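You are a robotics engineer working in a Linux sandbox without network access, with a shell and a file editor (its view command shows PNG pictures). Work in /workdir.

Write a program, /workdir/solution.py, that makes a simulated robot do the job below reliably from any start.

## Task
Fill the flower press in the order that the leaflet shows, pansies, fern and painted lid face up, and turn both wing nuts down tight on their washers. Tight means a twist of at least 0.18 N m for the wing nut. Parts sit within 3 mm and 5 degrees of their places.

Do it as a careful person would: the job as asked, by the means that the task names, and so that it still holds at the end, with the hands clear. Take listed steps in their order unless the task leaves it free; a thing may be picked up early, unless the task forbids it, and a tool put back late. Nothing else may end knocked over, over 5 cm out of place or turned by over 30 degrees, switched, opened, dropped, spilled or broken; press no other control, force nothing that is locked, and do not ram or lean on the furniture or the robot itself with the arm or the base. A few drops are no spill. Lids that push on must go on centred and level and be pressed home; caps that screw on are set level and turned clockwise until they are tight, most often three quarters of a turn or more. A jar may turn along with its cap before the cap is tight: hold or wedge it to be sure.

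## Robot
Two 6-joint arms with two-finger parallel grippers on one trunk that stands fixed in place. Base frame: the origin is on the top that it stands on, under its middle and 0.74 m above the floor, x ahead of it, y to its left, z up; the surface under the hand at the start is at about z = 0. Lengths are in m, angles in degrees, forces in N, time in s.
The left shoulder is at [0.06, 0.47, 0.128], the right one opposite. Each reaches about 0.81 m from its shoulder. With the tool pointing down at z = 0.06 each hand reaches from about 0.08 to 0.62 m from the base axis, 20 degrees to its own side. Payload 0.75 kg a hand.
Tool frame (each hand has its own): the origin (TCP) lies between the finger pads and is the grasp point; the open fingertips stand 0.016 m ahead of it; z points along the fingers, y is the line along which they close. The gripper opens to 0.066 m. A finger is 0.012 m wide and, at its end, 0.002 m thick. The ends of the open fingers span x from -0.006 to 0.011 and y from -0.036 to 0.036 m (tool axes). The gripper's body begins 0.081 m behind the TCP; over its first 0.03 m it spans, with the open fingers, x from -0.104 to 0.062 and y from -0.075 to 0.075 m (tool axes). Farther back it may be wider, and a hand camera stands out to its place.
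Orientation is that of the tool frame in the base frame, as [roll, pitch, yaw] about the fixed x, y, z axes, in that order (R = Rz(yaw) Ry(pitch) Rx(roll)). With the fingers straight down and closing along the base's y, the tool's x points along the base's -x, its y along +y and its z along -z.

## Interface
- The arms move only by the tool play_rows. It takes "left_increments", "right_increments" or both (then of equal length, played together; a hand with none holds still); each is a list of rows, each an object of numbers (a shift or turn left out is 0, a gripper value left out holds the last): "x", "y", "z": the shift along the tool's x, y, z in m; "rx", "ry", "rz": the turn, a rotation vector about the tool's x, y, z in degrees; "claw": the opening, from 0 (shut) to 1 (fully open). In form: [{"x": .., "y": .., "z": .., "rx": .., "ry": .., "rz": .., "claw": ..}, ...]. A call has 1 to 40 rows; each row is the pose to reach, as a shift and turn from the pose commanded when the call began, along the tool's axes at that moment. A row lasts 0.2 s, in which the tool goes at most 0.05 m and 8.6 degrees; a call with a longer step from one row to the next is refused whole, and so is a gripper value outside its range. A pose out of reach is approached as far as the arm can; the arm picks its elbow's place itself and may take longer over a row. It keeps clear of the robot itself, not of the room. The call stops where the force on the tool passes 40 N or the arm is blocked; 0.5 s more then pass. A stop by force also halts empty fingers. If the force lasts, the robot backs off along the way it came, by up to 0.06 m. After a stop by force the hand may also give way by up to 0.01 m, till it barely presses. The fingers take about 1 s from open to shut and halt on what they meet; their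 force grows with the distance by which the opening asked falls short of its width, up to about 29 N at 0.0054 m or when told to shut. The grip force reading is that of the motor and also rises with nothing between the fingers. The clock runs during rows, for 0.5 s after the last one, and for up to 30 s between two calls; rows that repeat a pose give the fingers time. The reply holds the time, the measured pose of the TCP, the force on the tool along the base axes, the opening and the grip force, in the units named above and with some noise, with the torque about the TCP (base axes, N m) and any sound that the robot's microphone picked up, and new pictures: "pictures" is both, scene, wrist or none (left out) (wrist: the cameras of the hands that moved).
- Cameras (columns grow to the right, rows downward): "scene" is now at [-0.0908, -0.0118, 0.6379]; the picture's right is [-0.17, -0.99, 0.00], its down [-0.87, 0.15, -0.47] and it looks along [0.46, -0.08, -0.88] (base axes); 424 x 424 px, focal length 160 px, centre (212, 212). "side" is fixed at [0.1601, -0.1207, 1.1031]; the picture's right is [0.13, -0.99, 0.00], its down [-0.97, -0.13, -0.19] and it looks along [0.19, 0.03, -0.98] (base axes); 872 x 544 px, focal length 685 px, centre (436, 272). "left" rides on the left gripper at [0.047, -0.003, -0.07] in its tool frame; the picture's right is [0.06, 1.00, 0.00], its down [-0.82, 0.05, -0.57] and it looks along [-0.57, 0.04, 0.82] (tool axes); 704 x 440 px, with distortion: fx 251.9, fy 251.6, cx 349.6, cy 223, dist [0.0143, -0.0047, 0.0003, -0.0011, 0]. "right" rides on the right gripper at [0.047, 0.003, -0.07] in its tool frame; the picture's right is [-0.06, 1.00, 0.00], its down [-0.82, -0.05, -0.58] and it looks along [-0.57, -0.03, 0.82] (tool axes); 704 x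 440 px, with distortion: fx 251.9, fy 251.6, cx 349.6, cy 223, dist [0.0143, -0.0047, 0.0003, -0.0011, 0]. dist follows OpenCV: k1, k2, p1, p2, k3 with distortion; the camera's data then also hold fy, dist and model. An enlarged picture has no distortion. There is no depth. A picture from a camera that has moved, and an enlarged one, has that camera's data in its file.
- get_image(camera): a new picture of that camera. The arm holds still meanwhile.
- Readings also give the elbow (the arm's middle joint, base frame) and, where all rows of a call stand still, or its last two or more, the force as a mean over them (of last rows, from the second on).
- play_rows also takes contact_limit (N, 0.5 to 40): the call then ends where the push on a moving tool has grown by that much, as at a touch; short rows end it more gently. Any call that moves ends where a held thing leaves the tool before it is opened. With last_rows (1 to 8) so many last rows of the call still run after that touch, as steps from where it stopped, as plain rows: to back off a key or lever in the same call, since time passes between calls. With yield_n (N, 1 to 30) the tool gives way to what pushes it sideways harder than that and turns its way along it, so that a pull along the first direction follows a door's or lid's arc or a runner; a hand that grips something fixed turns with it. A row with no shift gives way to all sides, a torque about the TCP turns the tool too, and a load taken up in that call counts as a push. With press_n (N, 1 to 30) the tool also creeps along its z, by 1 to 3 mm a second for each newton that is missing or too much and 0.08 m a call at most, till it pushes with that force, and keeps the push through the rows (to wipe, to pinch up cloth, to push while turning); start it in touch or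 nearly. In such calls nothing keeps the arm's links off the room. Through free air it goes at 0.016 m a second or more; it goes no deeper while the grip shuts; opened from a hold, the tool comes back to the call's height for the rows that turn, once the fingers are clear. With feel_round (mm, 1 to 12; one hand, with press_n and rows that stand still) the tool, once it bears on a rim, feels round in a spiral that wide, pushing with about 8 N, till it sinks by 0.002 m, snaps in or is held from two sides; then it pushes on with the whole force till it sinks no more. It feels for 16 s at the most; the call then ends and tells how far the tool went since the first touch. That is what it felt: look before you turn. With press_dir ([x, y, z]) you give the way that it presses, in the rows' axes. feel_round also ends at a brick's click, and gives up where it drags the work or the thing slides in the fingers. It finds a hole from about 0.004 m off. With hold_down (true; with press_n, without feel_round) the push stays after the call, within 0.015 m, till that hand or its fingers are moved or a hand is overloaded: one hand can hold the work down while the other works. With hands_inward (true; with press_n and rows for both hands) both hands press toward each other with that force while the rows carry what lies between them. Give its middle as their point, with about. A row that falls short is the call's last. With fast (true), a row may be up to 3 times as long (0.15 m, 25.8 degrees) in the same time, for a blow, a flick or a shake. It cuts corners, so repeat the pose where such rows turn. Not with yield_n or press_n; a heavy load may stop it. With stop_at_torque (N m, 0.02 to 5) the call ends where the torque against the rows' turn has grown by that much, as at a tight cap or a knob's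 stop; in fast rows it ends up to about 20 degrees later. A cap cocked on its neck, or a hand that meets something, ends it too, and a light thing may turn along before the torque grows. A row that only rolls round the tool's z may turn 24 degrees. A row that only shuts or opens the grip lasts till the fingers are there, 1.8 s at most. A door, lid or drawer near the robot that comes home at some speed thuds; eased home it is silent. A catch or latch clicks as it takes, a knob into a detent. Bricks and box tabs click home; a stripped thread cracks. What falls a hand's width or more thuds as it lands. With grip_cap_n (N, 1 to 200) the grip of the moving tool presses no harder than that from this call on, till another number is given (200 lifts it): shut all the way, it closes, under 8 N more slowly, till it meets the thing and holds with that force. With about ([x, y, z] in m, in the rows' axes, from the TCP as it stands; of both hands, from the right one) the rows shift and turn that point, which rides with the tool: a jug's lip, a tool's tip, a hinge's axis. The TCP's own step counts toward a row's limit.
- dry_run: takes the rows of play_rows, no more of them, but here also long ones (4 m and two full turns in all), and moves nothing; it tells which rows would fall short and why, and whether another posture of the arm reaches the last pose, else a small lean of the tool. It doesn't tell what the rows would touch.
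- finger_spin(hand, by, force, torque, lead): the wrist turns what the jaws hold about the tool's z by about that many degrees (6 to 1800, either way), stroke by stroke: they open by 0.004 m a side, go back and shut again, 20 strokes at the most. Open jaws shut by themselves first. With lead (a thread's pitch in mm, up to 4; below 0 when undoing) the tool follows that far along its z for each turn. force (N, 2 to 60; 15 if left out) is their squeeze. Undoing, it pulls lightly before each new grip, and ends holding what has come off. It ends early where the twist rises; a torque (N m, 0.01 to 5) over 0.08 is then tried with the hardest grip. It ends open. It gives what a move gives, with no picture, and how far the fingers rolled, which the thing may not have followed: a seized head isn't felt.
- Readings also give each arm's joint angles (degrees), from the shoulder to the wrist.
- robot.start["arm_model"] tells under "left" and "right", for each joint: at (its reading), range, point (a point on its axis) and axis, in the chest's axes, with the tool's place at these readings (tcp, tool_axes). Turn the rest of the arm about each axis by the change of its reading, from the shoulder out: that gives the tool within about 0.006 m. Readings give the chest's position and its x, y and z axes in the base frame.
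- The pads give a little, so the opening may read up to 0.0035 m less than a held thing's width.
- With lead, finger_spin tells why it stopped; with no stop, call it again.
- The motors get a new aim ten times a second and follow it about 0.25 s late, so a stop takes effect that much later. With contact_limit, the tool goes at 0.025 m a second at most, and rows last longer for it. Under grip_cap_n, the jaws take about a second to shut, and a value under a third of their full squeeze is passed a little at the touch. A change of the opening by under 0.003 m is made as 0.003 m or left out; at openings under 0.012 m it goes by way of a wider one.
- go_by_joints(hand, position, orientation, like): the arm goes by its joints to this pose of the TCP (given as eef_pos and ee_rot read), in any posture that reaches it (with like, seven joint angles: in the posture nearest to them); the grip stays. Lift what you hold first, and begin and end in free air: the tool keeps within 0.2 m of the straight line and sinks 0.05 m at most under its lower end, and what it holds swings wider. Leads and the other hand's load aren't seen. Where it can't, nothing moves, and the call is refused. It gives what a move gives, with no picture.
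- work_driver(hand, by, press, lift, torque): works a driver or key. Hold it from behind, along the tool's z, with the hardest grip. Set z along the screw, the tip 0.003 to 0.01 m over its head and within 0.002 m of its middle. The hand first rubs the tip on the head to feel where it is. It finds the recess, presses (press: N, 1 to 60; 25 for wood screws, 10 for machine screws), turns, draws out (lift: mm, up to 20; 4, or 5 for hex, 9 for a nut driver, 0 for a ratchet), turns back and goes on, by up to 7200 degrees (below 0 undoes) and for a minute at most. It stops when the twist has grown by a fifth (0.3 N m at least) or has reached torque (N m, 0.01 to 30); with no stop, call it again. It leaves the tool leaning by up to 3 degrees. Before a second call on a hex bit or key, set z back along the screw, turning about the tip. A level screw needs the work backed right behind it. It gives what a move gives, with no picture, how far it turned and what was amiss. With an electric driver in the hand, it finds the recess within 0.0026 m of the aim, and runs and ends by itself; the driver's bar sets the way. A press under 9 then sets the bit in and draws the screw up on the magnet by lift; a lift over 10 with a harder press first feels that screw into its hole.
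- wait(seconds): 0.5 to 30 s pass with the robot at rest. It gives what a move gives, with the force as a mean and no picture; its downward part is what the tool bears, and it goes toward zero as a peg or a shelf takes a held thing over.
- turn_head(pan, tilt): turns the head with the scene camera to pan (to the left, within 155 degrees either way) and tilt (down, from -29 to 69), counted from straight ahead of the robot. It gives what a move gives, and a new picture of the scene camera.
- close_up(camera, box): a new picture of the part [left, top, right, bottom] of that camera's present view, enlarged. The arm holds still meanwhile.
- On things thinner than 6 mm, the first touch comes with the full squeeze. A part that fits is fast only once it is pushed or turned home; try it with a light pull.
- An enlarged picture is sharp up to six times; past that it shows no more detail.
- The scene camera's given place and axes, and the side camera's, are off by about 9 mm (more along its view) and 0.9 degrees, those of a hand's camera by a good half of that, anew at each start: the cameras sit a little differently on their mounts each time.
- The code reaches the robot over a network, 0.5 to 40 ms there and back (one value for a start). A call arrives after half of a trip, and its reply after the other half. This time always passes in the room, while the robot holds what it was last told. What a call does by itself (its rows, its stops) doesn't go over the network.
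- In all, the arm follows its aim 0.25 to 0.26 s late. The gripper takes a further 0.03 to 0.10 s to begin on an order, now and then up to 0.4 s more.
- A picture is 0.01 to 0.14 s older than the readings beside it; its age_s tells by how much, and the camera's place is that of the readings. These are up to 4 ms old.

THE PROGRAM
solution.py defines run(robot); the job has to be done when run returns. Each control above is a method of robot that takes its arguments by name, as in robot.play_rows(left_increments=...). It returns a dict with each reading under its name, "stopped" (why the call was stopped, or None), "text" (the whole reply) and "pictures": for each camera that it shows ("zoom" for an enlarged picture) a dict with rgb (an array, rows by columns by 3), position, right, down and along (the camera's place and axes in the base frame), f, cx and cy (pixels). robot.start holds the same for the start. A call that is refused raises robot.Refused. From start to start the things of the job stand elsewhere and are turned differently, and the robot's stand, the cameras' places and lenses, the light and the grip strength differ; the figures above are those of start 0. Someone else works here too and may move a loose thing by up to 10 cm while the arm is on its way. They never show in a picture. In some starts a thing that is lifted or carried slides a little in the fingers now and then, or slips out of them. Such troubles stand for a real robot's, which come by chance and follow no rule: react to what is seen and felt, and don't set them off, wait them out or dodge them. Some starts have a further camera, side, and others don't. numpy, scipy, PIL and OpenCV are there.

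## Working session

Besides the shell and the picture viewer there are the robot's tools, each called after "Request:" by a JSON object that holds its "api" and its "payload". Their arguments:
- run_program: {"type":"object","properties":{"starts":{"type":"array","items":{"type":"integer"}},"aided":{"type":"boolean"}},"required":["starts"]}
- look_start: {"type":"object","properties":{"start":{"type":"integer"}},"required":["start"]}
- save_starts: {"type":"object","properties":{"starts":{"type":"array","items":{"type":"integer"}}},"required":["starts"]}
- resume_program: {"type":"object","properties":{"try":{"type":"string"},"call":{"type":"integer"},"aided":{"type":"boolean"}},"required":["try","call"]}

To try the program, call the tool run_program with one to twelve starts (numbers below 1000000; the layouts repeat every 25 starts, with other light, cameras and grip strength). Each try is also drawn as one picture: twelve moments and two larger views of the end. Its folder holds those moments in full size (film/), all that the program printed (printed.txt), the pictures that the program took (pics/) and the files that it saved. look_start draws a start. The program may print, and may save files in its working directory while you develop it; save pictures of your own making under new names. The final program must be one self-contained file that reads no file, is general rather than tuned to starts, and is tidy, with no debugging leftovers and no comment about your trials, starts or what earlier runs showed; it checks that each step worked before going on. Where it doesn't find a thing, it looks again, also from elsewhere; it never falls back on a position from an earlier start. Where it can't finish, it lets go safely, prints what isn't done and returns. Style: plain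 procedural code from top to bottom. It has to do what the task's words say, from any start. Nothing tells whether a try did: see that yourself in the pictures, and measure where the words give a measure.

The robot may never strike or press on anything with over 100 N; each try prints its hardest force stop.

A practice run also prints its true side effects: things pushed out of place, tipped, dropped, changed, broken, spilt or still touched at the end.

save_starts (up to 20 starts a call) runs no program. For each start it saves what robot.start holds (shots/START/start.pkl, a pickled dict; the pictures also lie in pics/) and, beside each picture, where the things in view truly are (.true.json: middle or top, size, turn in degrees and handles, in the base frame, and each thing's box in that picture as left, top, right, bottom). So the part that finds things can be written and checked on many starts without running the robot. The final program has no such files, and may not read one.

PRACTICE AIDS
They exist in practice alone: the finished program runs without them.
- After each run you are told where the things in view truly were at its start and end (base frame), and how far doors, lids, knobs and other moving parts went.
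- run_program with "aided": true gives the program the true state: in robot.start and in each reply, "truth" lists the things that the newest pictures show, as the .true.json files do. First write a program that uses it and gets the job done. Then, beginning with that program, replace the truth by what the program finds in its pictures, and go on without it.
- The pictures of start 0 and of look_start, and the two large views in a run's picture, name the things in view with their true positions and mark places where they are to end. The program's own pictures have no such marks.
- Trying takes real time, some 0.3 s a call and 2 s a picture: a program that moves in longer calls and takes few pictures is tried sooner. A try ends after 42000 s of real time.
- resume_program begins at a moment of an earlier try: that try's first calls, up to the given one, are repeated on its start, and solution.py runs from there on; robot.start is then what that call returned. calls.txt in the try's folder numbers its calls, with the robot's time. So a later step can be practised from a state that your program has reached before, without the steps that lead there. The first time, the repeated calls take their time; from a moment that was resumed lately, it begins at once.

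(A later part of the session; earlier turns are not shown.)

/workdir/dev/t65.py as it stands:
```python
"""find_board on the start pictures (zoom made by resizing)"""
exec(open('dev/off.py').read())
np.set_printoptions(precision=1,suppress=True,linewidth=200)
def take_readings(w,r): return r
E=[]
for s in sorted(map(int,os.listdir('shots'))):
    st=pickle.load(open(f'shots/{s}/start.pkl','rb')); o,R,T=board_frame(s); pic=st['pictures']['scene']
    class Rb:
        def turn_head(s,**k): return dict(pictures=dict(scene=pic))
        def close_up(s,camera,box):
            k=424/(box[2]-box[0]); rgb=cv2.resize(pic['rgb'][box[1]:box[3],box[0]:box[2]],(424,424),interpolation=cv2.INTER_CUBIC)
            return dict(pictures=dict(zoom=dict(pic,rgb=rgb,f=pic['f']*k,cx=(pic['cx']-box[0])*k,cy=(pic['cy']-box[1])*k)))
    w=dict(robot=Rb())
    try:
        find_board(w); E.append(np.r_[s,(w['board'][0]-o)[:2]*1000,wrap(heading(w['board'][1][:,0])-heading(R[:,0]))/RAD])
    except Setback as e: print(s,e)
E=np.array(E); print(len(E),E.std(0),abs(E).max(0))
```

Request:
{"api": "run_program", "payload": {"starts": [173,129,110,160,169,107,174,170,101,114,178,177], "aided": true}}

```text
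start 173: the program ran to its end; ended at 1663 s after 949 calls; force stops 0; side effects: none; picture: runs/045_start173/film.png
truly, at the start (base frame, m): flower press base middle [0.439, -0.068, 0.05], turned -15.0 degrees; corrugated card middle [0.362, 0.113, 0.023], turned -177.0 degrees; pansy blotter middle [0.382, -0.282, 0.023], turned -177.0 degrees; felt pad middle [0.378, -0.198, 0.023], turned -177.0 degrees; corrugated card middle [0.354, 0.281, 0.023], turned -177.0 degrees; fern blotter middle [0.358, 0.197, 0.023], turned -177.0 degrees; felt pad middle [0.349, 0.365, 0.023], turned -177.0 degrees; corrugated card middle [0.391, -0.45, 0.023], turned -177.0 degrees; painted press lid middle [0.387, -0.366, 0.027], turned -177.0 degrees; thick washer middle [0.275, 0.048, 0.023], turned 93.0 degrees; thick washer middle [0.285, -0.142, 0.023], turned 93.0 degrees; wing nut middle [0.25, 0.007, 0.02], turned 2.0 degrees; wing nut middle [0.236, -0.203, 0.02], turned 16.0 degrees; flower press project board middle [0.35, -0.044, 0.011], turned -87.0 degrees; flower press leaflet middle [0.699, 0.009, 0.133], turned -87.0 degrees; red cloth weight middle [0.663, 0.338, 0.05], turned 90.0 degrees
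truly, at the end (base frame, m): flower press base middle [0.204, 0.011, 0.05], turned -93.0 degrees; corrugated card middle [0.204, 0.011, 0.032], turned 87.0 degrees; pansy blotter middle [0.204, 0.011, 0.036], turned -94.0 degrees; felt pad middle [0.204, 0.01, 0.04], turned 87.0 degrees; corrugated card middle [0.204, 0.012, 0.044], turned 87.0 degrees; fern blotter middle [0.204, 0.012, 0.048], turned -93.0 degrees; felt pad middle [0.204, 0.012, 0.052], turned 87.0 degrees; corrugated card middle [0.204, 0.01, 0.056], turned -93.0 degrees; painted press lid middle [0.204, 0.01, 0.064], turned -93.0 degrees; thick washer middle [0.209, 0.09, 0.071], turned -4.0 degrees; thick washer middle [0.199, -0.069, 0.071], turned 177.0 degrees; wing nut middle [0.209, 0.091, 0.083], turned 65.0 degrees; wing nut middle [0.199, -0.069, 0.083], turned 134.0 degrees
calls 950 cpu 149 setbacks 2

start 129: the program ran to its end; ended at 1727 s after 959 calls; force stops 0; side effects: none; picture: runs/045_start129/film.png
truly, at the start (base frame, m): flower press base middle [0.435, -0.114, 0.05], turned -56.0 degrees; corrugated card middle [0.373, 0.04, 0.023], turned -179.0 degrees; pansy blotter middle [0.379, -0.356, 0.023], turned -179.0 degrees; felt pad middle [0.377, -0.272, 0.023], turned -179.0 degrees; corrugated card middle [0.371, 0.208, 0.023], turned -179.0 degrees; fern blotter middle [0.372, 0.124, 0.023], turned -179.0 degrees; felt pad middle [0.37, 0.292, 0.023], turned -179.0 degrees; corrugated card middle [0.381, -0.524, 0.023], turned -179.0 degrees; painted press lid middle [0.38, -0.44, 0.027], turned -179.0 degrees; thick washer middle [0.284, -0.022, 0.023], turned 91.0 degrees; thick washer middle [0.287, -0.212, 0.023], turned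 91.0 degrees; wing nut middle [0.195, -0.116, 0.02], turned 2.0 degrees; wing nut middle [0.206, 0.017, 0.02], turned 20.0 degrees; flower press project board middle [0.355, -0.116, 0.011], turned -89.0 degrees; red cloth weight middle [0.663, 0.238, 0.05], turned 90.0 degrees; flower press leaflet middle [0.675, -0.099, 0.133], turned -92.0 degrees
truly, at the end (base frame, m): flower press base middle [0.209, -0.016, 0.05], turned -93.0 degrees; corrugated card middle [0.209, -0.017, 0.032], turned 87.0 degrees; pansy blotter middle [0.209, -0.016, 0.036], turned -92.0 degrees; felt pad middle [0.21, -0.018, 0.04], turned 88.0 degrees; corrugated card middle [0.21, -0.016, 0.044], turned 87.0 degrees; fern blotter middle [0.209, -0.016, 0.048], turned -93.0 degrees; felt pad middle [0.209, -0.015, 0.052], turned -93.0 degrees; corrugated card middle [0.209, -0.018, 0.056], turned -92.0 degrees; painted press lid middle [0.209, -0.017, 0.064], turned -93.0 degrees; thick washer middle [0.212, 0.064, 0.071], turned -3.0 degrees; thick washer middle [0.205, -0.096, 0.071], turned 177.0 degrees; wing nut middle [0.205, -0.096, 0.083], turned 114.0 degrees; wing nut middle [0.213, 0.064, 0.083], turned 97.0 degrees; dress form middle [0.65, 0.62, 0.424], turned to -0.0 degrees (shut 0.0, open 360.0)
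truly, parts that move: dress form turns from 0 (shut) to 360 (open) degrees: -0 at the start, -0 to -0 on the way, -0 at the end
calls 960 cpu 149 setbacks 2

start 110: the program ran to its end; ended at 1702 s after 976 calls; force stops 0; side effects: none; picture: runs/045_start110/film.png
truly, at the start (base frame, m): flower press base middle [0.451, -0.06, 0.05], turned -18.0 degrees; corrugated card middle [0.386, 0.045, 0.023], turned -180.0 degrees; pansy blotter middle [0.39, -0.351, 0.023], turned -180.0 degrees; felt pad middle [0.389, -0.267, 0.023], turned -180.0 degrees; corrugated card middle [0.385, 0.213, 0.023], turned -180.0 degrees; fern blotter middle [0.386, 0.129, 0.023], turned -180.0 degrees; felt pad middle [0.385, 0.297, 0.023], turned -180.0 degrees; corrugated card middle [0.391, -0.519, 0.023], turned -180.0 degrees; painted press lid middle [0.39, -0.435, 0.027], turned -180.0 degrees; thick washer middle [0.297, -0.017, 0.023], turned 90.0 degrees; thick washer middle [0.298, -0.207, 0.023], turned 90.0 degrees; wing nut middle [0.236, -0.198, 0.02], turned 26.0 degrees; wing nut middle [0.249, 0.017, 0.02], turned -61.0 degrees; flower press project board middle [0.368, -0.111, 0.011], turned -90.0 degrees; flower press leaflet middle [0.72, -0.108, 0.133], turned -83.0 degrees
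truly, at the end (base frame, m): flower press base middle [0.219, -0.009, 0.05], turned -93.0 degrees; corrugated card middle [0.22, -0.007, 0.032], turned 87.0 degrees; pansy blotter middle [0.22, -0.008, 0.036], turned -93.0 degrees; felt pad middle [0.219, -0.009, 0.04], turned -93.0 degrees; corrugated card middle [0.219, -0.008, 0.044], turned 86.0 degrees; fern blotter middle [0.22, -0.007, 0.048], turned -93.0 degrees; felt pad middle [0.22, -0.009, 0.052], turned 87.0 degrees; corrugated card middle [0.22, -0.01, 0.056], turned -93.0 degrees; painted press lid middle [0.218, -0.009, 0.064], turned -93.0 degrees; thick washer middle [0.224, 0.072, 0.071], turned -3.0 degrees; thick washer middle [0.214, -0.088, 0.071], turned 177.0 degrees; wing nut middle [0.215, -0.088, 0.083], turned 142.0 degrees; wing nut middle [0.224, 0.071, 0.083], turned 138.0 degrees; dress form middle [0.65, 0.62, 0.424], turned to -0.0 degrees (shut 0.0, open 360.0)
truly, parts that move: dress form turns from 0 (shut) to 360 (open) degrees: -0 at the start, -0 to -0 on the way, -0 at the end
calls 977 cpu 156 setbacks 1

start 160: the program ran to its end; ended at 1704 s after 909 calls; force stops 0; side effects: none; picture: runs/045_start160/film.png
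truly, at the start (base frame, m): flower press base middle [0.451, -0.06, 0.05], turned -18.0 degrees; corrugated card middle [0.386, 0.045, 0.023], turned -180.0 degrees; pansy blotter middle [0.39, -0.351, 0.023], turned -180.0 degrees; felt pad middle [0.389, -0.267, 0.023], turned -180.0 degrees; corrugated card middle [0.385, 0.213, 0.023], turned -180.0 degrees; fern blotter middle [0.386, 0.129, 0.023], turned -180.0 degrees; felt pad middle [0.385, 0.297, 0.023], turned -180.0 degrees; corrugated card middle [0.391, -0.519, 0.023], turned -180.0 degrees; painted press lid middle [0.39, -0.435, 0.027], turned -180.0 degrees; thick washer middle [0.297, -0.017, 0.023], turned 90.0 degrees; thick washer middle [0.298, -0.207, 0.023], turned 90.0 degrees; wing nut middle [0.236, -0.198, 0.02], turned 26.0 degrees; wing nut middle [0.249, 0.017, 0.02], turned -61.0 degrees; flower press project board middle [0.368, -0.111, 0.011], turned -90.0 degrees; flower press leaflet middle [0.72, -0.108, 0.133], turned -83.0 degrees; red cloth weight middle [0.663, 0.238, 0.05], turned 90.0 degrees
truly, at the end (base frame, m): flower press base middle [0.226, -0.003, 0.05], turned -92.0 degrees; corrugated card middle [0.226, -0.002, 0.032], turned 88.0 degrees; pansy blotter middle [0.226, -0.003, 0.036], turned -92.0 degrees; felt pad middle [0.226, -0.004, 0.04], turned -92.0 degrees; corrugated card middle [0.226, -0.003, 0.044], turned 88.0 degrees; fern blotter middle [0.227, -0.004, 0.048], turned -92.0 degrees; felt pad middle [0.227, -0.002, 0.052], turned 88.0 degrees; corrugated card middle [0.227, -0.004, 0.056], turned -92.0 degrees; painted press lid middle [0.227, -0.004, 0.064], turned -92.0 degrees; thick washer middle [0.23, 0.077, 0.071], turned -3.0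 degrees; thick washer middle [0.224, -0.083, 0.071], turned 178.0 degrees; wing nut middle [0.224, -0.083, 0.083], turned 156.0 degrees; wing nut middle [0.229, 0.076, 0.083], turned -85.0 degrees; dress form middle [0.65, 0.62, 0.424], turned to -0.0 degrees (shut 0.0, open 360.0)
truly, parts that move: dress form turns from 0 (shut) to 360 (open) degrees: -0 at the start, -0 to -0 on the way, -0 at the end
calls 910 cpu 188 setbacks 1

start 169: the program ran to its end; ended at 2369 s after 1377 calls; force stops 0; side effects: none; picture: runs/045_start169/film.png
truly, at the start (base frame, m): flower press base middle [0.449, -0.043, 0.05], turned -175.0 degrees; corrugated card middle [0.373, 0.13, 0.023], turned -179.0 degrees; pansy blotter middle [0.377, -0.266, 0.023], turned -179.0 degrees; felt pad middle [0.376, -0.182, 0.023], turned -179.0 degrees; corrugated card middle [0.371, 0.298, 0.023], turned -179.0 degrees; fern blotter middle [0.372, 0.214, 0.023], turned -179.0 degrees; felt pad middle [0.37, 0.382, 0.023], turned -179.0 degrees; corrugated card middle [0.379, -0.434, 0.023], turned -179.0 degrees; painted press lid middle [0.378, -0.35, 0.027], turned -179.0 degrees; thick washer middle [0.284, 0.068, 0.023], turned 91.0 degrees; thick washer middle [0.286, -0.122, 0.023], turned 91.0 degrees; wing nut middle [0.227, -0.058, 0.02], turned 153.0 degrees; wing nut middle [0.221, -0.246, 0.02], turned 29.0 degrees; flower press project board middle [0.355, -0.026, 0.011], turned -89.0 degrees; yellow baby t-shirt middle [0.709, -0.363, 0.036], its own corners (two of the hem, then the upper outer ends) [[0.685, -0.325, 0.005], [0.765, -0.326, 0.006], [0.704, -0.454, 0.005], [0.634, -0.332, 0.006]], the middle of its top edge [0.656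, -0.38, 0.01], 23% lying open; shallow basket middle [0.705, -0.36, 0.03], turned 90.0 degrees
truly, at the end (base frame, m): flower press base middle [0.213, -0.002, 0.05], turned -90.0 degrees; corrugated card middle [0.213, -0.001, 0.032], turned 90.0 degrees; pansy blotter middle [0.213, -0.003, 0.036], turned -89.0 degrees; felt pad middle [0.213, -0.003, 0.04], turned -90.0 degrees; corrugated card middle [0.213, -0.002, 0.044], turned 90.0 degrees; fern blotter middle [0.213, -0.002, 0.048], turned -89.0 degrees; felt pad middle [0.213, -0.001, 0.052], turned 91.0 degrees; corrugated card middle [0.212, -0.003, 0.056], turned -89.0 degrees; painted press lid middle [0.213, -0.004, 0.064], turned -89.0 degrees; thick washer middle [0.213, 0.077, 0.071], turned 0.0 degrees; thick washer middle [0.213, -0.082, 0.071], turned -79.0 degrees; wing nut middle [0.212, 0.078, 0.083], turned 139.0 degrees; wing nut middle [0.213, -0.082, 0.083], turned -35.0 degrees
calls 1378 cpu 196 setbacks 10

start 107: the program ran to its end; ended at 1677 s after 927 calls; force stops 0; side effects: none; picture: runs/045_start107/film.png
truly, at the start (base frame, m): flower press base middle [0.439, -0.106, 0.05], turned 139.0 degrees; corrugated card middle [0.397, 0.015, 0.023], turned 180.0 degrees; pansy blotter middle [0.396, -0.381, 0.023], turned 180.0 degrees; felt pad middle [0.396, -0.297, 0.023], turned 180.0 degrees; corrugated card middle [0.397, 0.183, 0.023], turned 180.0 degrees; fern blotter middle [0.397, 0.099, 0.023], turned 180.0 degrees; felt pad middle [0.398, 0.267, 0.023], turned 180.0 degrees; corrugated card middle [0.396, -0.549, 0.023], turned 180.0 degrees; painted press lid middle [0.396, -0.465, 0.027], turned 180.0 degrees; thick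 washer middle [0.307, -0.045, 0.023], turned 90.0 degrees; thick washer middle [0.306, -0.235, 0.023], turned 90.0 degrees; wing nut middle [0.218, -0.146, 0.02], turned -76.0 degrees; wing nut middle [0.244, 0.002, 0.02], turned 86.0 degrees; flower press project board middle [0.377, -0.141, 0.011], turned -90.0 degrees; flower press leaflet middle [0.692, -0.095, 0.133], turned -92.0 degrees; yellow baby t-shirt middle [0.709, -0.463, 0.036], its own corners (two of the hem, then the upper outer ends) [[0.686, -0.425, 0.005], [0.766, -0.426, 0.006], [0.704, -0.553, 0.005], [0.635, -0.432, 0.006]], the middle of its top edge [0.656, -0.479, 0.01], 23% lying open
truly, at the end (base frame, m): flower press base middle [0.226, 0.012, 0.05], turned 86.0 degrees; corrugated card middle [0.226, 0.013, 0.044], turned 86.0 degrees; pansy blotter middle [0.226, 0.011, 0.036], turned -94.0 degrees; felt pad middle [0.225, 0.011, 0.04], turned 87.0 degrees; corrugated card middle [0.226, 0.012, 0.032], turned 86.0 degrees; fern blotter middle [0.225, 0.011, 0.048], turned -93.0 degrees; felt pad middle [0.225, 0.013, 0.052], turned 87.0 degrees; corrugated card middle [0.225, 0.012, 0.056], turned -93.0 degrees; painted press lid middle [0.226, 0.011, 0.064], turned -93.0 degrees; thick washer middle [0.231, 0.092, 0.071], turned -4.0 degrees; thick washer middle [0.221, -0.068, 0.071], turned 178.0 degrees; wing nut middle [0.221, -0.068, 0.083], turned -59.0 degrees; wing nut middle [0.231, 0.091, 0.083], turned -48.0 degrees; dress form middle [0.65, 0.62, 0.424], turned to -0.0 degrees (shut 0.0, open 360.0)
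truly, parts that move: dress form turns from 0 (shut) to 360 (open) degrees: -0 at the start, -0 to -0 on the way, -0 at the end
calls 928 cpu 140 setbacks 0

start 174: the program ran to its end; ended at 1639 s after 906 calls; force stops 0; side effects: none; picture: runs/045_start174/film.png
truly, at the start (base frame, m): flower press base middle [0.481, -0.083, 0.05], turned 24.0 degrees; corrugated card middle [0.4, 0.062, 0.023], turned 179.0 degrees; pansy blotter middle [0.392, -0.334, 0.023], turned 179.0 degrees; felt pad middle [0.393, -0.25, 0.023], turned 179.0 degrees; corrugated card middle [0.403, 0.23, 0.023], turned 179.0 degrees; fern blotter middle [0.401, 0.146, 0.023], turned 179.0 degrees; felt pad middle [0.404, 0.314, 0.023], turned 179.0 degrees; corrugated card middle [0.388, -0.502, 0.023], turned 179.0 degrees; painted press lid middle [0.39, -0.418, 0.027], turned 179.0 degrees; thick washer middle [0.308, 0.003, 0.023], turned 89.0 degrees; thick washer middle [0.305, -0.187, 0.023], turned 89.0 degrees; wing nut middle [0.26, -0.047, 0.02], turned -68.0 degrees; wing nut middle [0.249, -0.108, 0.02], turned 105.0 degrees; flower press project board middle [0.376, -0.094, 0.011], turned -91.0 degrees; red cloth weight middle [0.663, 0.238, 0.05], turned 90.0 degrees; folded baby t-shirt middle [0.696, 0.238, 0.03], turned 91.0 degrees
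truly, at the end (base frame, m): flower press base middle [0.234, -0.003, 0.05], turned 88.0 degrees; corrugated card middle [0.234, -0.002, 0.032], turned 88.0 degrees; pansy blotter middle [0.234, -0.003, 0.036], turned -92.0 degrees; felt pad middle [0.234, -0.003, 0.04], turned -92.0 degrees; corrugated card middle [0.234, -0.002, 0.044], turned 88.0 degrees; fern blotter middle [0.234, -0.002, 0.048], turned -92.0 degrees; felt pad middle [0.234, -0.003, 0.052], turned 88.0 degrees; corrugated card middle [0.234, -0.003, 0.056], turned -92.0 degrees; painted press lid middle [0.234, -0.003, 0.064], turned -92.0 degrees; thick washer middle [0.238, 0.077, 0.071], turned -3.0 degrees; thick washer middle [0.231, -0.083, 0.071], turned 177.0 degrees; wing nut middle [0.238, 0.077, 0.083], turned 138.0 degrees; wing nut middle [0.231, -0.083, 0.083], turned -41.0 degrees; dress form middle [0.65, 0.62, 0.424], turned to -0.0 degrees (shut 0.0, open 360.0)
truly, parts that move: dress form turns from 0 (shut) to 360 (open) degrees: -0 at the start, -0 to -0 on the way, -0 at the end
calls 907 cpu 156 setbacks 1

start 170: the program ran to its end; ended at 1691 s after 939 calls; force stops 0; side effects: none; picture: runs/045_start170/film.png
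truly, at the start (base frame, m): flower press base middle [0.446, -0.181, 0.05], turned -171.0 degrees; corrugated card middle [0.398, 0.026, 0.023], turned -180.0 degrees; pansy blotter middle [0.399, -0.37, 0.023], turned -180.0 degrees; felt pad middle [0.399, -0.286, 0.023], turned -180.0 degrees; corrugated card middle [0.397, 0.194, 0.023], turned -180.0 degrees; fern blotter middle [0.398, 0.11, 0.023], turned -180.0 degrees; felt pad middle [0.397, 0.278, 0.023], turned -180.0 degrees; corrugated card middle [0.4, -0.538, 0.023], turned -180.0 degrees; painted press lid middle [0.4, -0.454, 0.027], turned -180.0 degrees; thick washer middle [0.308, -0.035, 0.023], turned 90.0 degrees; thick washer middle [0.309, -0.225, 0.023], turned 90.0 degrees; wing nut middle [0.257, 0.122, 0.02], turned -137.0 degrees; wing nut middle [0.215, -0.235, 0.02], turned -2.0 degrees; flower press project board middle [0.378, -0.13, 0.011], turned -90.0 degrees; red cloth weight middle [0.663, 0.238, 0.05], turned 90.0 degrees; flower press leaflet middle [0.718, -0.111, 0.133], turned -94.0 degrees
truly, at the end (base frame, m): flower press base middle [0.232, -0.014, 0.05], turned -91.0 degrees; corrugated card middle [0.232, -0.015, 0.032], turned 89.0 degrees; pansy blotter middle [0.232, -0.015, 0.036], turned -91.0 degrees; felt pad middle [0.232, -0.015, 0.04], turned -91.0 degrees; corrugated card middle [0.231, -0.013, 0.044], turned 89.0 degrees; fern blotter middle [0.232, -0.014, 0.048], turned -91.0 degrees; felt pad middle [0.231, -0.014, 0.052], turned 89.0 degrees; corrugated card middle [0.231, -0.015, 0.056], turned -91.0 degrees; painted press lid middle [0.231, -0.014, 0.064], turned -91.0 degrees; thick washer middle [0.233, 0.066, 0.071], turned -1.0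 degrees; thick washer middle [0.23, -0.093, 0.071], turned 179.0 degrees; wing nut middle [0.234, 0.066, 0.083], turned 74.0 degrees; wing nut middle [0.231, -0.094, 0.083], turned 154.0 degrees; dress form middle [0.65, 0.62, 0.424], turned to -0.0 degrees (shut 0.0, open 360.0)
truly, parts that move: dress form turns from 0 (shut) to 360 (open) degrees: -0 at the start, -0 to -0 on the way, -0 at the end
calls 940 cpu 143 setbacks 0

start 101: the program ran to its end; ended at 1746 s after 966 calls; force stops 0; side effects: none; picture: runs/045_start101/film.png
truly, at the start (base frame, m): flower press base middle [0.471, -0.064, 0.05], turned -35.0 degrees; corrugated card middle [0.395, 0.066, 0.023], turned -180.0 degrees; pansy blotter middle [0.395, -0.33, 0.023], turned -180.0 degrees; felt pad middle [0.395, -0.246, 0.023], turned -180.0 degrees; corrugated card middle [0.395, 0.234, 0.023], turned -180.0 degrees; fern blotter middle [0.395, 0.15, 0.023], turned -180.0 degrees; felt pad middle [0.395, 0.318, 0.023], turned -180.0 degrees; corrugated card middle [0.395, -0.498, 0.023], turned -180.0 degrees; painted press lid middle [0.395, -0.414, 0.027], turned -180.0 degrees; thick washer middle [0.305, 0.005, 0.023], turned 90.0 degrees; thick washer middle [0.305, -0.185, 0.023], turned 90.0 degrees; wing nut middle [0.235, -0.296, 0.02], turned -39.0 degrees; wing nut middle [0.246, -0.011, 0.02], turned 86.0 degrees; flower press project board middle [0.375, -0.09, 0.011], turned -90.0 degrees; flower press leaflet middle [0.725, -0.103, 0.133], turned -93.0 degrees; red cloth weight middle [0.663, 0.238, 0.05], turned 90.0 degrees
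truly, at the end (base frame, m): flower press base middle [0.231, -0.005, 0.05], turned -90.0 degrees; corrugated card middle [0.231, -0.005, 0.032], turned 90.0 degrees; pansy blotter middle [0.231, -0.005, 0.036], turned -90.0 degrees; felt pad middle [0.231, -0.005, 0.04], turned -90.0 degrees; corrugated card middle [0.231, -0.005, 0.044], turned -90.0 degrees; fern blotter middle [0.231, -0.005, 0.048], turned -90.0 degrees; felt pad middle [0.231, -0.003, 0.052], turned -90.0 degrees; corrugated card middle [0.232, -0.005, 0.056], turned -90.0 degrees; painted press lid middle [0.231, -0.006, 0.064], turned -91.0 degrees; thick washer middle [0.232, 0.076, 0.071], turned -1.0 degrees; thick washer middle [0.231, -0.085, 0.071], turned 180.0 degrees; wing nut middle [0.23, -0.085, 0.083], turned -39.0 degrees; wing nut middle [0.232, 0.075, 0.083], turned -38.0 degrees; dress form middle [0.65, 0.62, 0.424], turned to -0.0 degrees (shut 0.0, open 360.0)
truly, parts that move: dress form turns from 0 (shut) to 360 (open) degrees: -0 at the start, -0 to -0 on the way, -0 at the end
calls 967 cpu 176 setbacks 1

start 114: the program ran to its end; ended at 1698 s after 904 calls; force stops 0; side effects: none; picture: runs/045_start114/film.png
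truly, at the start (base frame, m): flower press base middle [0.407, -0.1, 0.05], turned 91.0 degrees; corrugated card middle [0.395, 0.056, 0.023], turned -179.0 degrees; pansy blotter middle [0.401, -0.34, 0.023], turned -179.0 degrees; felt pad middle [0.4, -0.256, 0.023], turned -179.0 degrees; corrugated card middle [0.392, 0.224, 0.023], turned -179.0 degrees; fern blotter middle [0.393, 0.14, 0.023], turned -179.0 degrees; felt pad middle [0.391, 0.308, 0.023], turned -179.0 degrees; corrugated card middle [0.404, -0.508, 0.023], turned -179.0 degrees; painted press lid middle [0.403, -0.424, 0.027], turned -179.0 degrees; thick washer middle [0.306, -0.007, 0.023], turned 91.0 degrees; thick washer middle [0.309, -0.197, 0.023], turned 91.0 degrees; wing nut middle [0.24, -0.238, 0.02], turned -81.0 degrees; wing nut middle [0.278, -0.3, 0.02], turned -121.0 degrees; flower press project board middle [0.377, -0.101, 0.011], turned -89.0 degrees; red cloth weight middle [0.663, 0.238, 0.05], turned 90.0 degrees; yellow baby t-shirt middle [0.709, -0.463, 0.036], its own corners (two of the hem, then the upper outer ends) [[0.685, -0.425, 0.005], [0.765, -0.426, 0.006], [0.704, -0.554, 0.005], [0.634, -0.432, 0.006]], the middle of its top edge [0.656, -0.48, 0.01], 23% lying open
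truly, at the end (base frame, m): flower press base middle [0.236, -0.021, 0.05], turned 89.0 degrees; corrugated card middle [0.236, -0.021, 0.032], turned 88.0 degrees; pansy blotter middle [0.236, -0.022, 0.036], turned -92.0 degrees; felt pad middle [0.237, -0.021, 0.04], turned 88.0 degrees; corrugated card middle [0.236, -0.02, 0.044], turned 88.0 degrees; fern blotter middle [0.237, -0.021, 0.048], turned -92.0 degrees; felt pad middle [0.236, -0.02, 0.052], turned 88.0 degrees; corrugated card middle [0.236, -0.021, 0.056], turned -92.0 degrees; painted press lid middle [0.237, -0.022, 0.064], turned -92.0 degrees; thick washer middle [0.238, 0.059, 0.071], turned -2.0 degrees; thick washer middle [0.234, -0.101, 0.071], turned 179.0 degrees; wing nut middle [0.234, -0.101, 0.083], turned 168.0 degrees; wing nut middle [0.238, 0.059, 0.083], turned -55.0 degrees; dress form middle [0.65, 0.62, 0.424], turned to -0.0 degrees (shut 0.0, open 360.0)
truly, parts that move: dress form turns from 0 (shut) to 360 (open) degrees: -0 at the start, -0 to -0 on the way, -0 at the end
calls 905 cpu 177 setbacks 0

start 178: the program ran to its end; ended at 1677 s after 933 calls; force stops 0; side effects: none; picture: runs/045_start178/film.png
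truly, at the start (base frame, m): flower press base middle [0.456, -0.03, 0.05], turned 15.0 degrees; corrugated card middle [0.397, 0.065, 0.023], turned -180.0 degrees; pansy blotter middle [0.398, -0.331, 0.023], turned -180.0 degrees; felt pad middle [0.398, -0.247, 0.023], turned -180.0 degrees; corrugated card middle [0.397, 0.233, 0.023], turned -180.0 degrees; fern blotter middle [0.397, 0.149, 0.023], turned -180.0 degrees; felt pad middle [0.397, 0.317, 0.023], turned -180.0 degrees; corrugated card middle [0.398, -0.499, 0.023], turned -180.0 degrees; painted press lid middle [0.398, -0.415, 0.027], turned -180.0 degrees; thick washer middle [0.307, 0.004, 0.023], turned 90.0 degrees; thick washer middle [0.308, -0.186, 0.023], turned 90.0 degrees; wing nut middle [0.253, 0.196, 0.02], turned 13.0 degrees; wing nut middle [0.215, 0.007, 0.02], turned -131.0 degrees; flower press project board middle [0.377, -0.091, 0.011], turned -90.0 degrees; red cloth weight middle [0.663, 0.238, 0.05], turned 90.0 degrees; flower press leaflet middle [0.727, -0.108, 0.133], turned -90.0 degrees
truly, at the end (base frame, m): flower press base middle [0.239, 0.008, 0.05], turned 88.0 degrees; corrugated card middle [0.239, 0.01, 0.032], turned -92.0 degrees; pansy blotter middle [0.238, 0.008, 0.036], turned -92.0 degrees; felt pad middle [0.239, 0.01, 0.04], turned 88.0 degrees; corrugated card middle [0.239, 0.009, 0.044], turned 88.0 degrees; fern blotter middle [0.238, 0.01, 0.048], turned -92.0 degrees; felt pad middle [0.238, 0.009, 0.052], turned 88.0 degrees; corrugated card middle [0.238, 0.01, 0.056], turned -92.0 degrees; painted press lid middle [0.239, 0.01, 0.064], turned -92.0 degrees; thick washer middle [0.241, 0.088, 0.071], turned -3.0 degrees; thick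 washer middle [0.235, -0.072, 0.071], turned 178.0 degrees; wing nut middle [0.242, 0.088, 0.083], turned 86.0 degrees; wing nut middle [0.236, -0.071, 0.083], turned -29.0 degrees; dress form middle [0.65, 0.62, 0.424], turned to -0.0 degrees (shut 0.0, open 360.0)
truly, parts that move: dress form turns from 0 (shut) to 360 (open) degrees: -0 at the start, -0 to -0 on the way, -0 at the end
calls 934 cpu 158 setbacks 0

start 177: the program ran to its end; ended at 1758 s after 977 calls; force stops 0; side effects: none; picture: runs/045_start177/film.png
truly, at the start (base frame, m): flower press base middle [0.449, -0.039, 0.05], turned -166.0 degrees; corrugated card middle [0.377, 0.061, 0.023], turned 180.0 degrees; pansy blotter middle [0.376, -0.335, 0.023], turned 180.0 degrees; felt pad middle [0.376, -0.251, 0.023], turned 180.0 degrees; corrugated card middle [0.377, 0.229, 0.023], turned 180.0 degrees; fern blotter middle [0.377, 0.145, 0.023], turned 180.0 degrees; felt pad middle [0.377, 0.313, 0.023], turned 180.0 degrees; corrugated card middle [0.376, -0.503, 0.023], turned 180.0 degrees; painted press lid middle [0.376, -0.419, 0.027], turned 180.0 degrees; thick washer middle [0.287, 0.0, 0.023], turned 90.0 degrees; thick washer middle [0.287, -0.19, 0.023], turned 90.0 degrees; wing nut middle [0.265, -0.087, 0.02], turned -151.0 degrees; wing nut middle [0.224, -0.244, 0.02], turned 71.0 degrees; flower press project board middle [0.357, -0.095, 0.011], turned -90.0 degrees; flower press leaflet middle [0.69, -0.091, 0.133], turned -95.0 degrees; red cloth weight middle [0.663, 0.238, 0.05], turned 90.0 degrees
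truly, at the end (base frame, m): flower press base middle [0.214, -0.031, 0.05], turned 85.0 degrees; corrugated card middle [0.214, -0.033, 0.032], turned 86.0 degrees; pansy blotter middle [0.214, -0.032, 0.036], turned -95.0 degrees; felt pad middle [0.214, -0.032, 0.04], turned -95.0 degrees; corrugated card middle [0.215, -0.031, 0.044], turned 86.0 degrees; fern blotter middle [0.214, -0.03, 0.048], turned -95.0 degrees; felt pad middle [0.214, -0.031, 0.052], turned 86.0 degrees; corrugated card middle [0.214, -0.033, 0.056], turned -94.0 degrees; painted press lid middle [0.214, -0.032, 0.064], turned -94.0 degrees; thick washer middle [0.22, 0.049, 0.071], turned -6.0 degrees; thick washer middle [0.208, -0.111, 0.071], turned 175.0 degrees; wing nut middle [0.22, 0.048, 0.083], turned -115.0 degrees; wing nut middle [0.208, -0.111, 0.083], turned -32.0 degrees; dress form middle [0.65, 0.62, 0.424], turned to -0.0 degrees (shut 0.0, open 360.0)
truly, parts that move: dress form turns from 0 (shut) to 360 (open) degrees: -0 at the start, -0 to -0 on the way, -0 at the end
calls 978 cpu 154 setbacks 0
```

```bash
cd /workdir; sed -i "s/w=dict(robot=Rb())/w={'robot':Rb(),'head poses':[(0,0)]}/" dev/t65.py; for d in runs/045_*; do echo "== $d"; grep -a "SETBACK\|SOUND\|not tight" $d/dbg.txt | grep -v "torque grew" | cut -c1-150; done
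```

```text
== runs/045_start101
[58] SETBACK the nut is no longer between the fingers
[890] not tight [0.0, 0.03, 0.07, 0.03, 0.05, -0.0, 0.03, 0.01, 0.05, 0.03, 0.03, -0.0, 0.05, 0.03, 0.01, 0.03, 0.11, 0.06, 0.04, 0.02, 0.04, 0.04, 0.
== runs/045_start107
== runs/045_start110
[531] SETBACK the hand's camera does not show the nut where it was seen before
[683] not tight [0.0, 0.03, 0.04, 0.05, 0.02, 0.02, 0.01, -0.01, -0.0, 0.09, -0.03, -0.05, 0.04, -0.03, 0.07, 0.04, 0.06, 0.03, 0.08, 0.09, 0.06, 0.07
[715] not tight [0.0, 0.08, 0.01, 0.06, 0.03, 0.0, 0.02, 0.04, 0.04, 0.05, 0.1, 0.06, 0.08, 0.08, 0.05, 0.08, 0.07, 0.09, 0.11] l p[-140.8  183.9   94
[747] not tight [0.0, 0.08, 0.06, 0.04, -0.03, 0.1, 0.06, 0.11, 0.12, 0.11, 0.19, 0.2, 0.22, 0.26, 0.27, 0.27, 0.34, 0.25, 0.31] l p[-140.2  184.    9
== runs/045_start114
== runs/045_start129
[155] SETBACK the left arm was stopped: stopped in row 7 (left hand): the held thing left the tool; the commanded pose is now the measured one
[167] SETBACK the card is not seen in its place on the press
[718] not tight [0.0, 0.08, 0.07, 0.09, 0.11, 0.09, 0.08, 0.09, 0.08, 0.11, 0.12, 0.12, 0.17, 0.12, 0.02, 0.15, 0.17, 0.15, 0.18, 0.22, 0.21, 0.22, 0.
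== runs/045_start160
[714] SETBACK the hand's camera does not show the nut where it was seen before
== runs/045_start169
[88] SETBACK the right arm was stopped: stopped in row 4 (right hand): the held thing left the tool; the commanded pose is now the measured one
[236] SETBACK the right arm was stopped: stopped in row 7 (right hand): the held thing left the tool; the commanded pose is now the measured one
[248] SETBACK the pansies is not seen in its place on the press
[602] SETBACK the washer is not seen in its place on the press
[671] SETBACK the washer sits askew between the fingers
[751] SETBACK the washer is not seen in its place on the press
[790] SETBACK the washer sits askew between the fingers
[804] SETBACK the washer is not seen in its place on the press
[884] SETBACK the washer sits askew between the fingers
[938] SETBACK the washer is not seen in its place on the press
[1132] not tight [0.0, 0.06, 0.06, 0.05, -0.01, 0.02, 0.05, 0.05, -0.0, 0.01, -0.0, 0.05, 0.03, 0.04, 0.01, 0.03, 0.02, 0.08, 0.05, -0.0, 0.03, 0.06, 
[1164] not tight [0.0, 0.08, 0.11, 0.09, 0.08, 0.09, 0.08, 0.05, 0.12, 0.12, 0.14, 0.12, 0.22, 0.21, 0.23, 0.22, 0.25, 0.25, 0.23] l p[-138.6  105.9  
== runs/045_start170
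[678] not tight [0.0, 0.08, 0.05, 0.01, 0.06, 0.04, 0.04, 0.05, 0.06, 0.06, 0.08, 0.05, 0.1, 0.13, 0.1, 0.09, 0.0, 0.06, 0.13, 0.09, 0.15, 0.12, 0.19,
[863] not tight [0.0, 0.12, 0.1, -0.01, 0.09, 0.09, 0.07, 0.04, 0.05, 0.11, 0.11, 0.06, 0.13, 0.09, 0.08, 0.05, 0.08, 0.08, 0.07, 0.04, 0.1, 0.03, 0.0
== runs/045_start173
[338] SETBACK the left arm was stopped: stopped in row 7 (left hand): the held thing left the tool; the commanded pose is now the measured one
[350] SETBACK the felt is not seen in its place on the press
[696] not tight [0.0, 0.02, 0.04, 0.04, -0.02, -0.02, 0.08, 0.02, 0.08, 0.04, 0.07, 0.06, 0.06, 0.04, 0.03, 0.11, -0.03, 0.02, 0.0, 0.05, 0.02, -0.01,
[729] not tight [0.0, 0.11, 0.14, 0.09, 0.09, 0.12, 0.13, 0.18, 0.14, 0.14, 0.22, 0.2, 0.18, 0.27, 0.34, 0.25, 0.23, 0.29, 0.33] l p[-139.9  140.7   9
== runs/045_start174
[54] SETBACK the hand's camera does not show the nut where it was seen before
== runs/045_start177
[889] not tight [0.0, 0.03, 0.06, 0.05, -0.01, -0.01, 0.03, 0.02, -0.01, 0.02, 0.07, 0.02, 0.01, 0.09, 0.05, 0.09, 0.02, 0.08, 0.01, 0.06, 0.13, 0.1, 
== runs/045_start178
[667] not tight [0.0, -0.03, 0.02, 0.01, -0.0, 0.05, -0.0, 0.02, -0.0, -0.05, -0.01, -0.0, -0.02, -0.04, -0.04, -0.04, -0.06, 0.02, -0.02, -0.01, -0.0
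```

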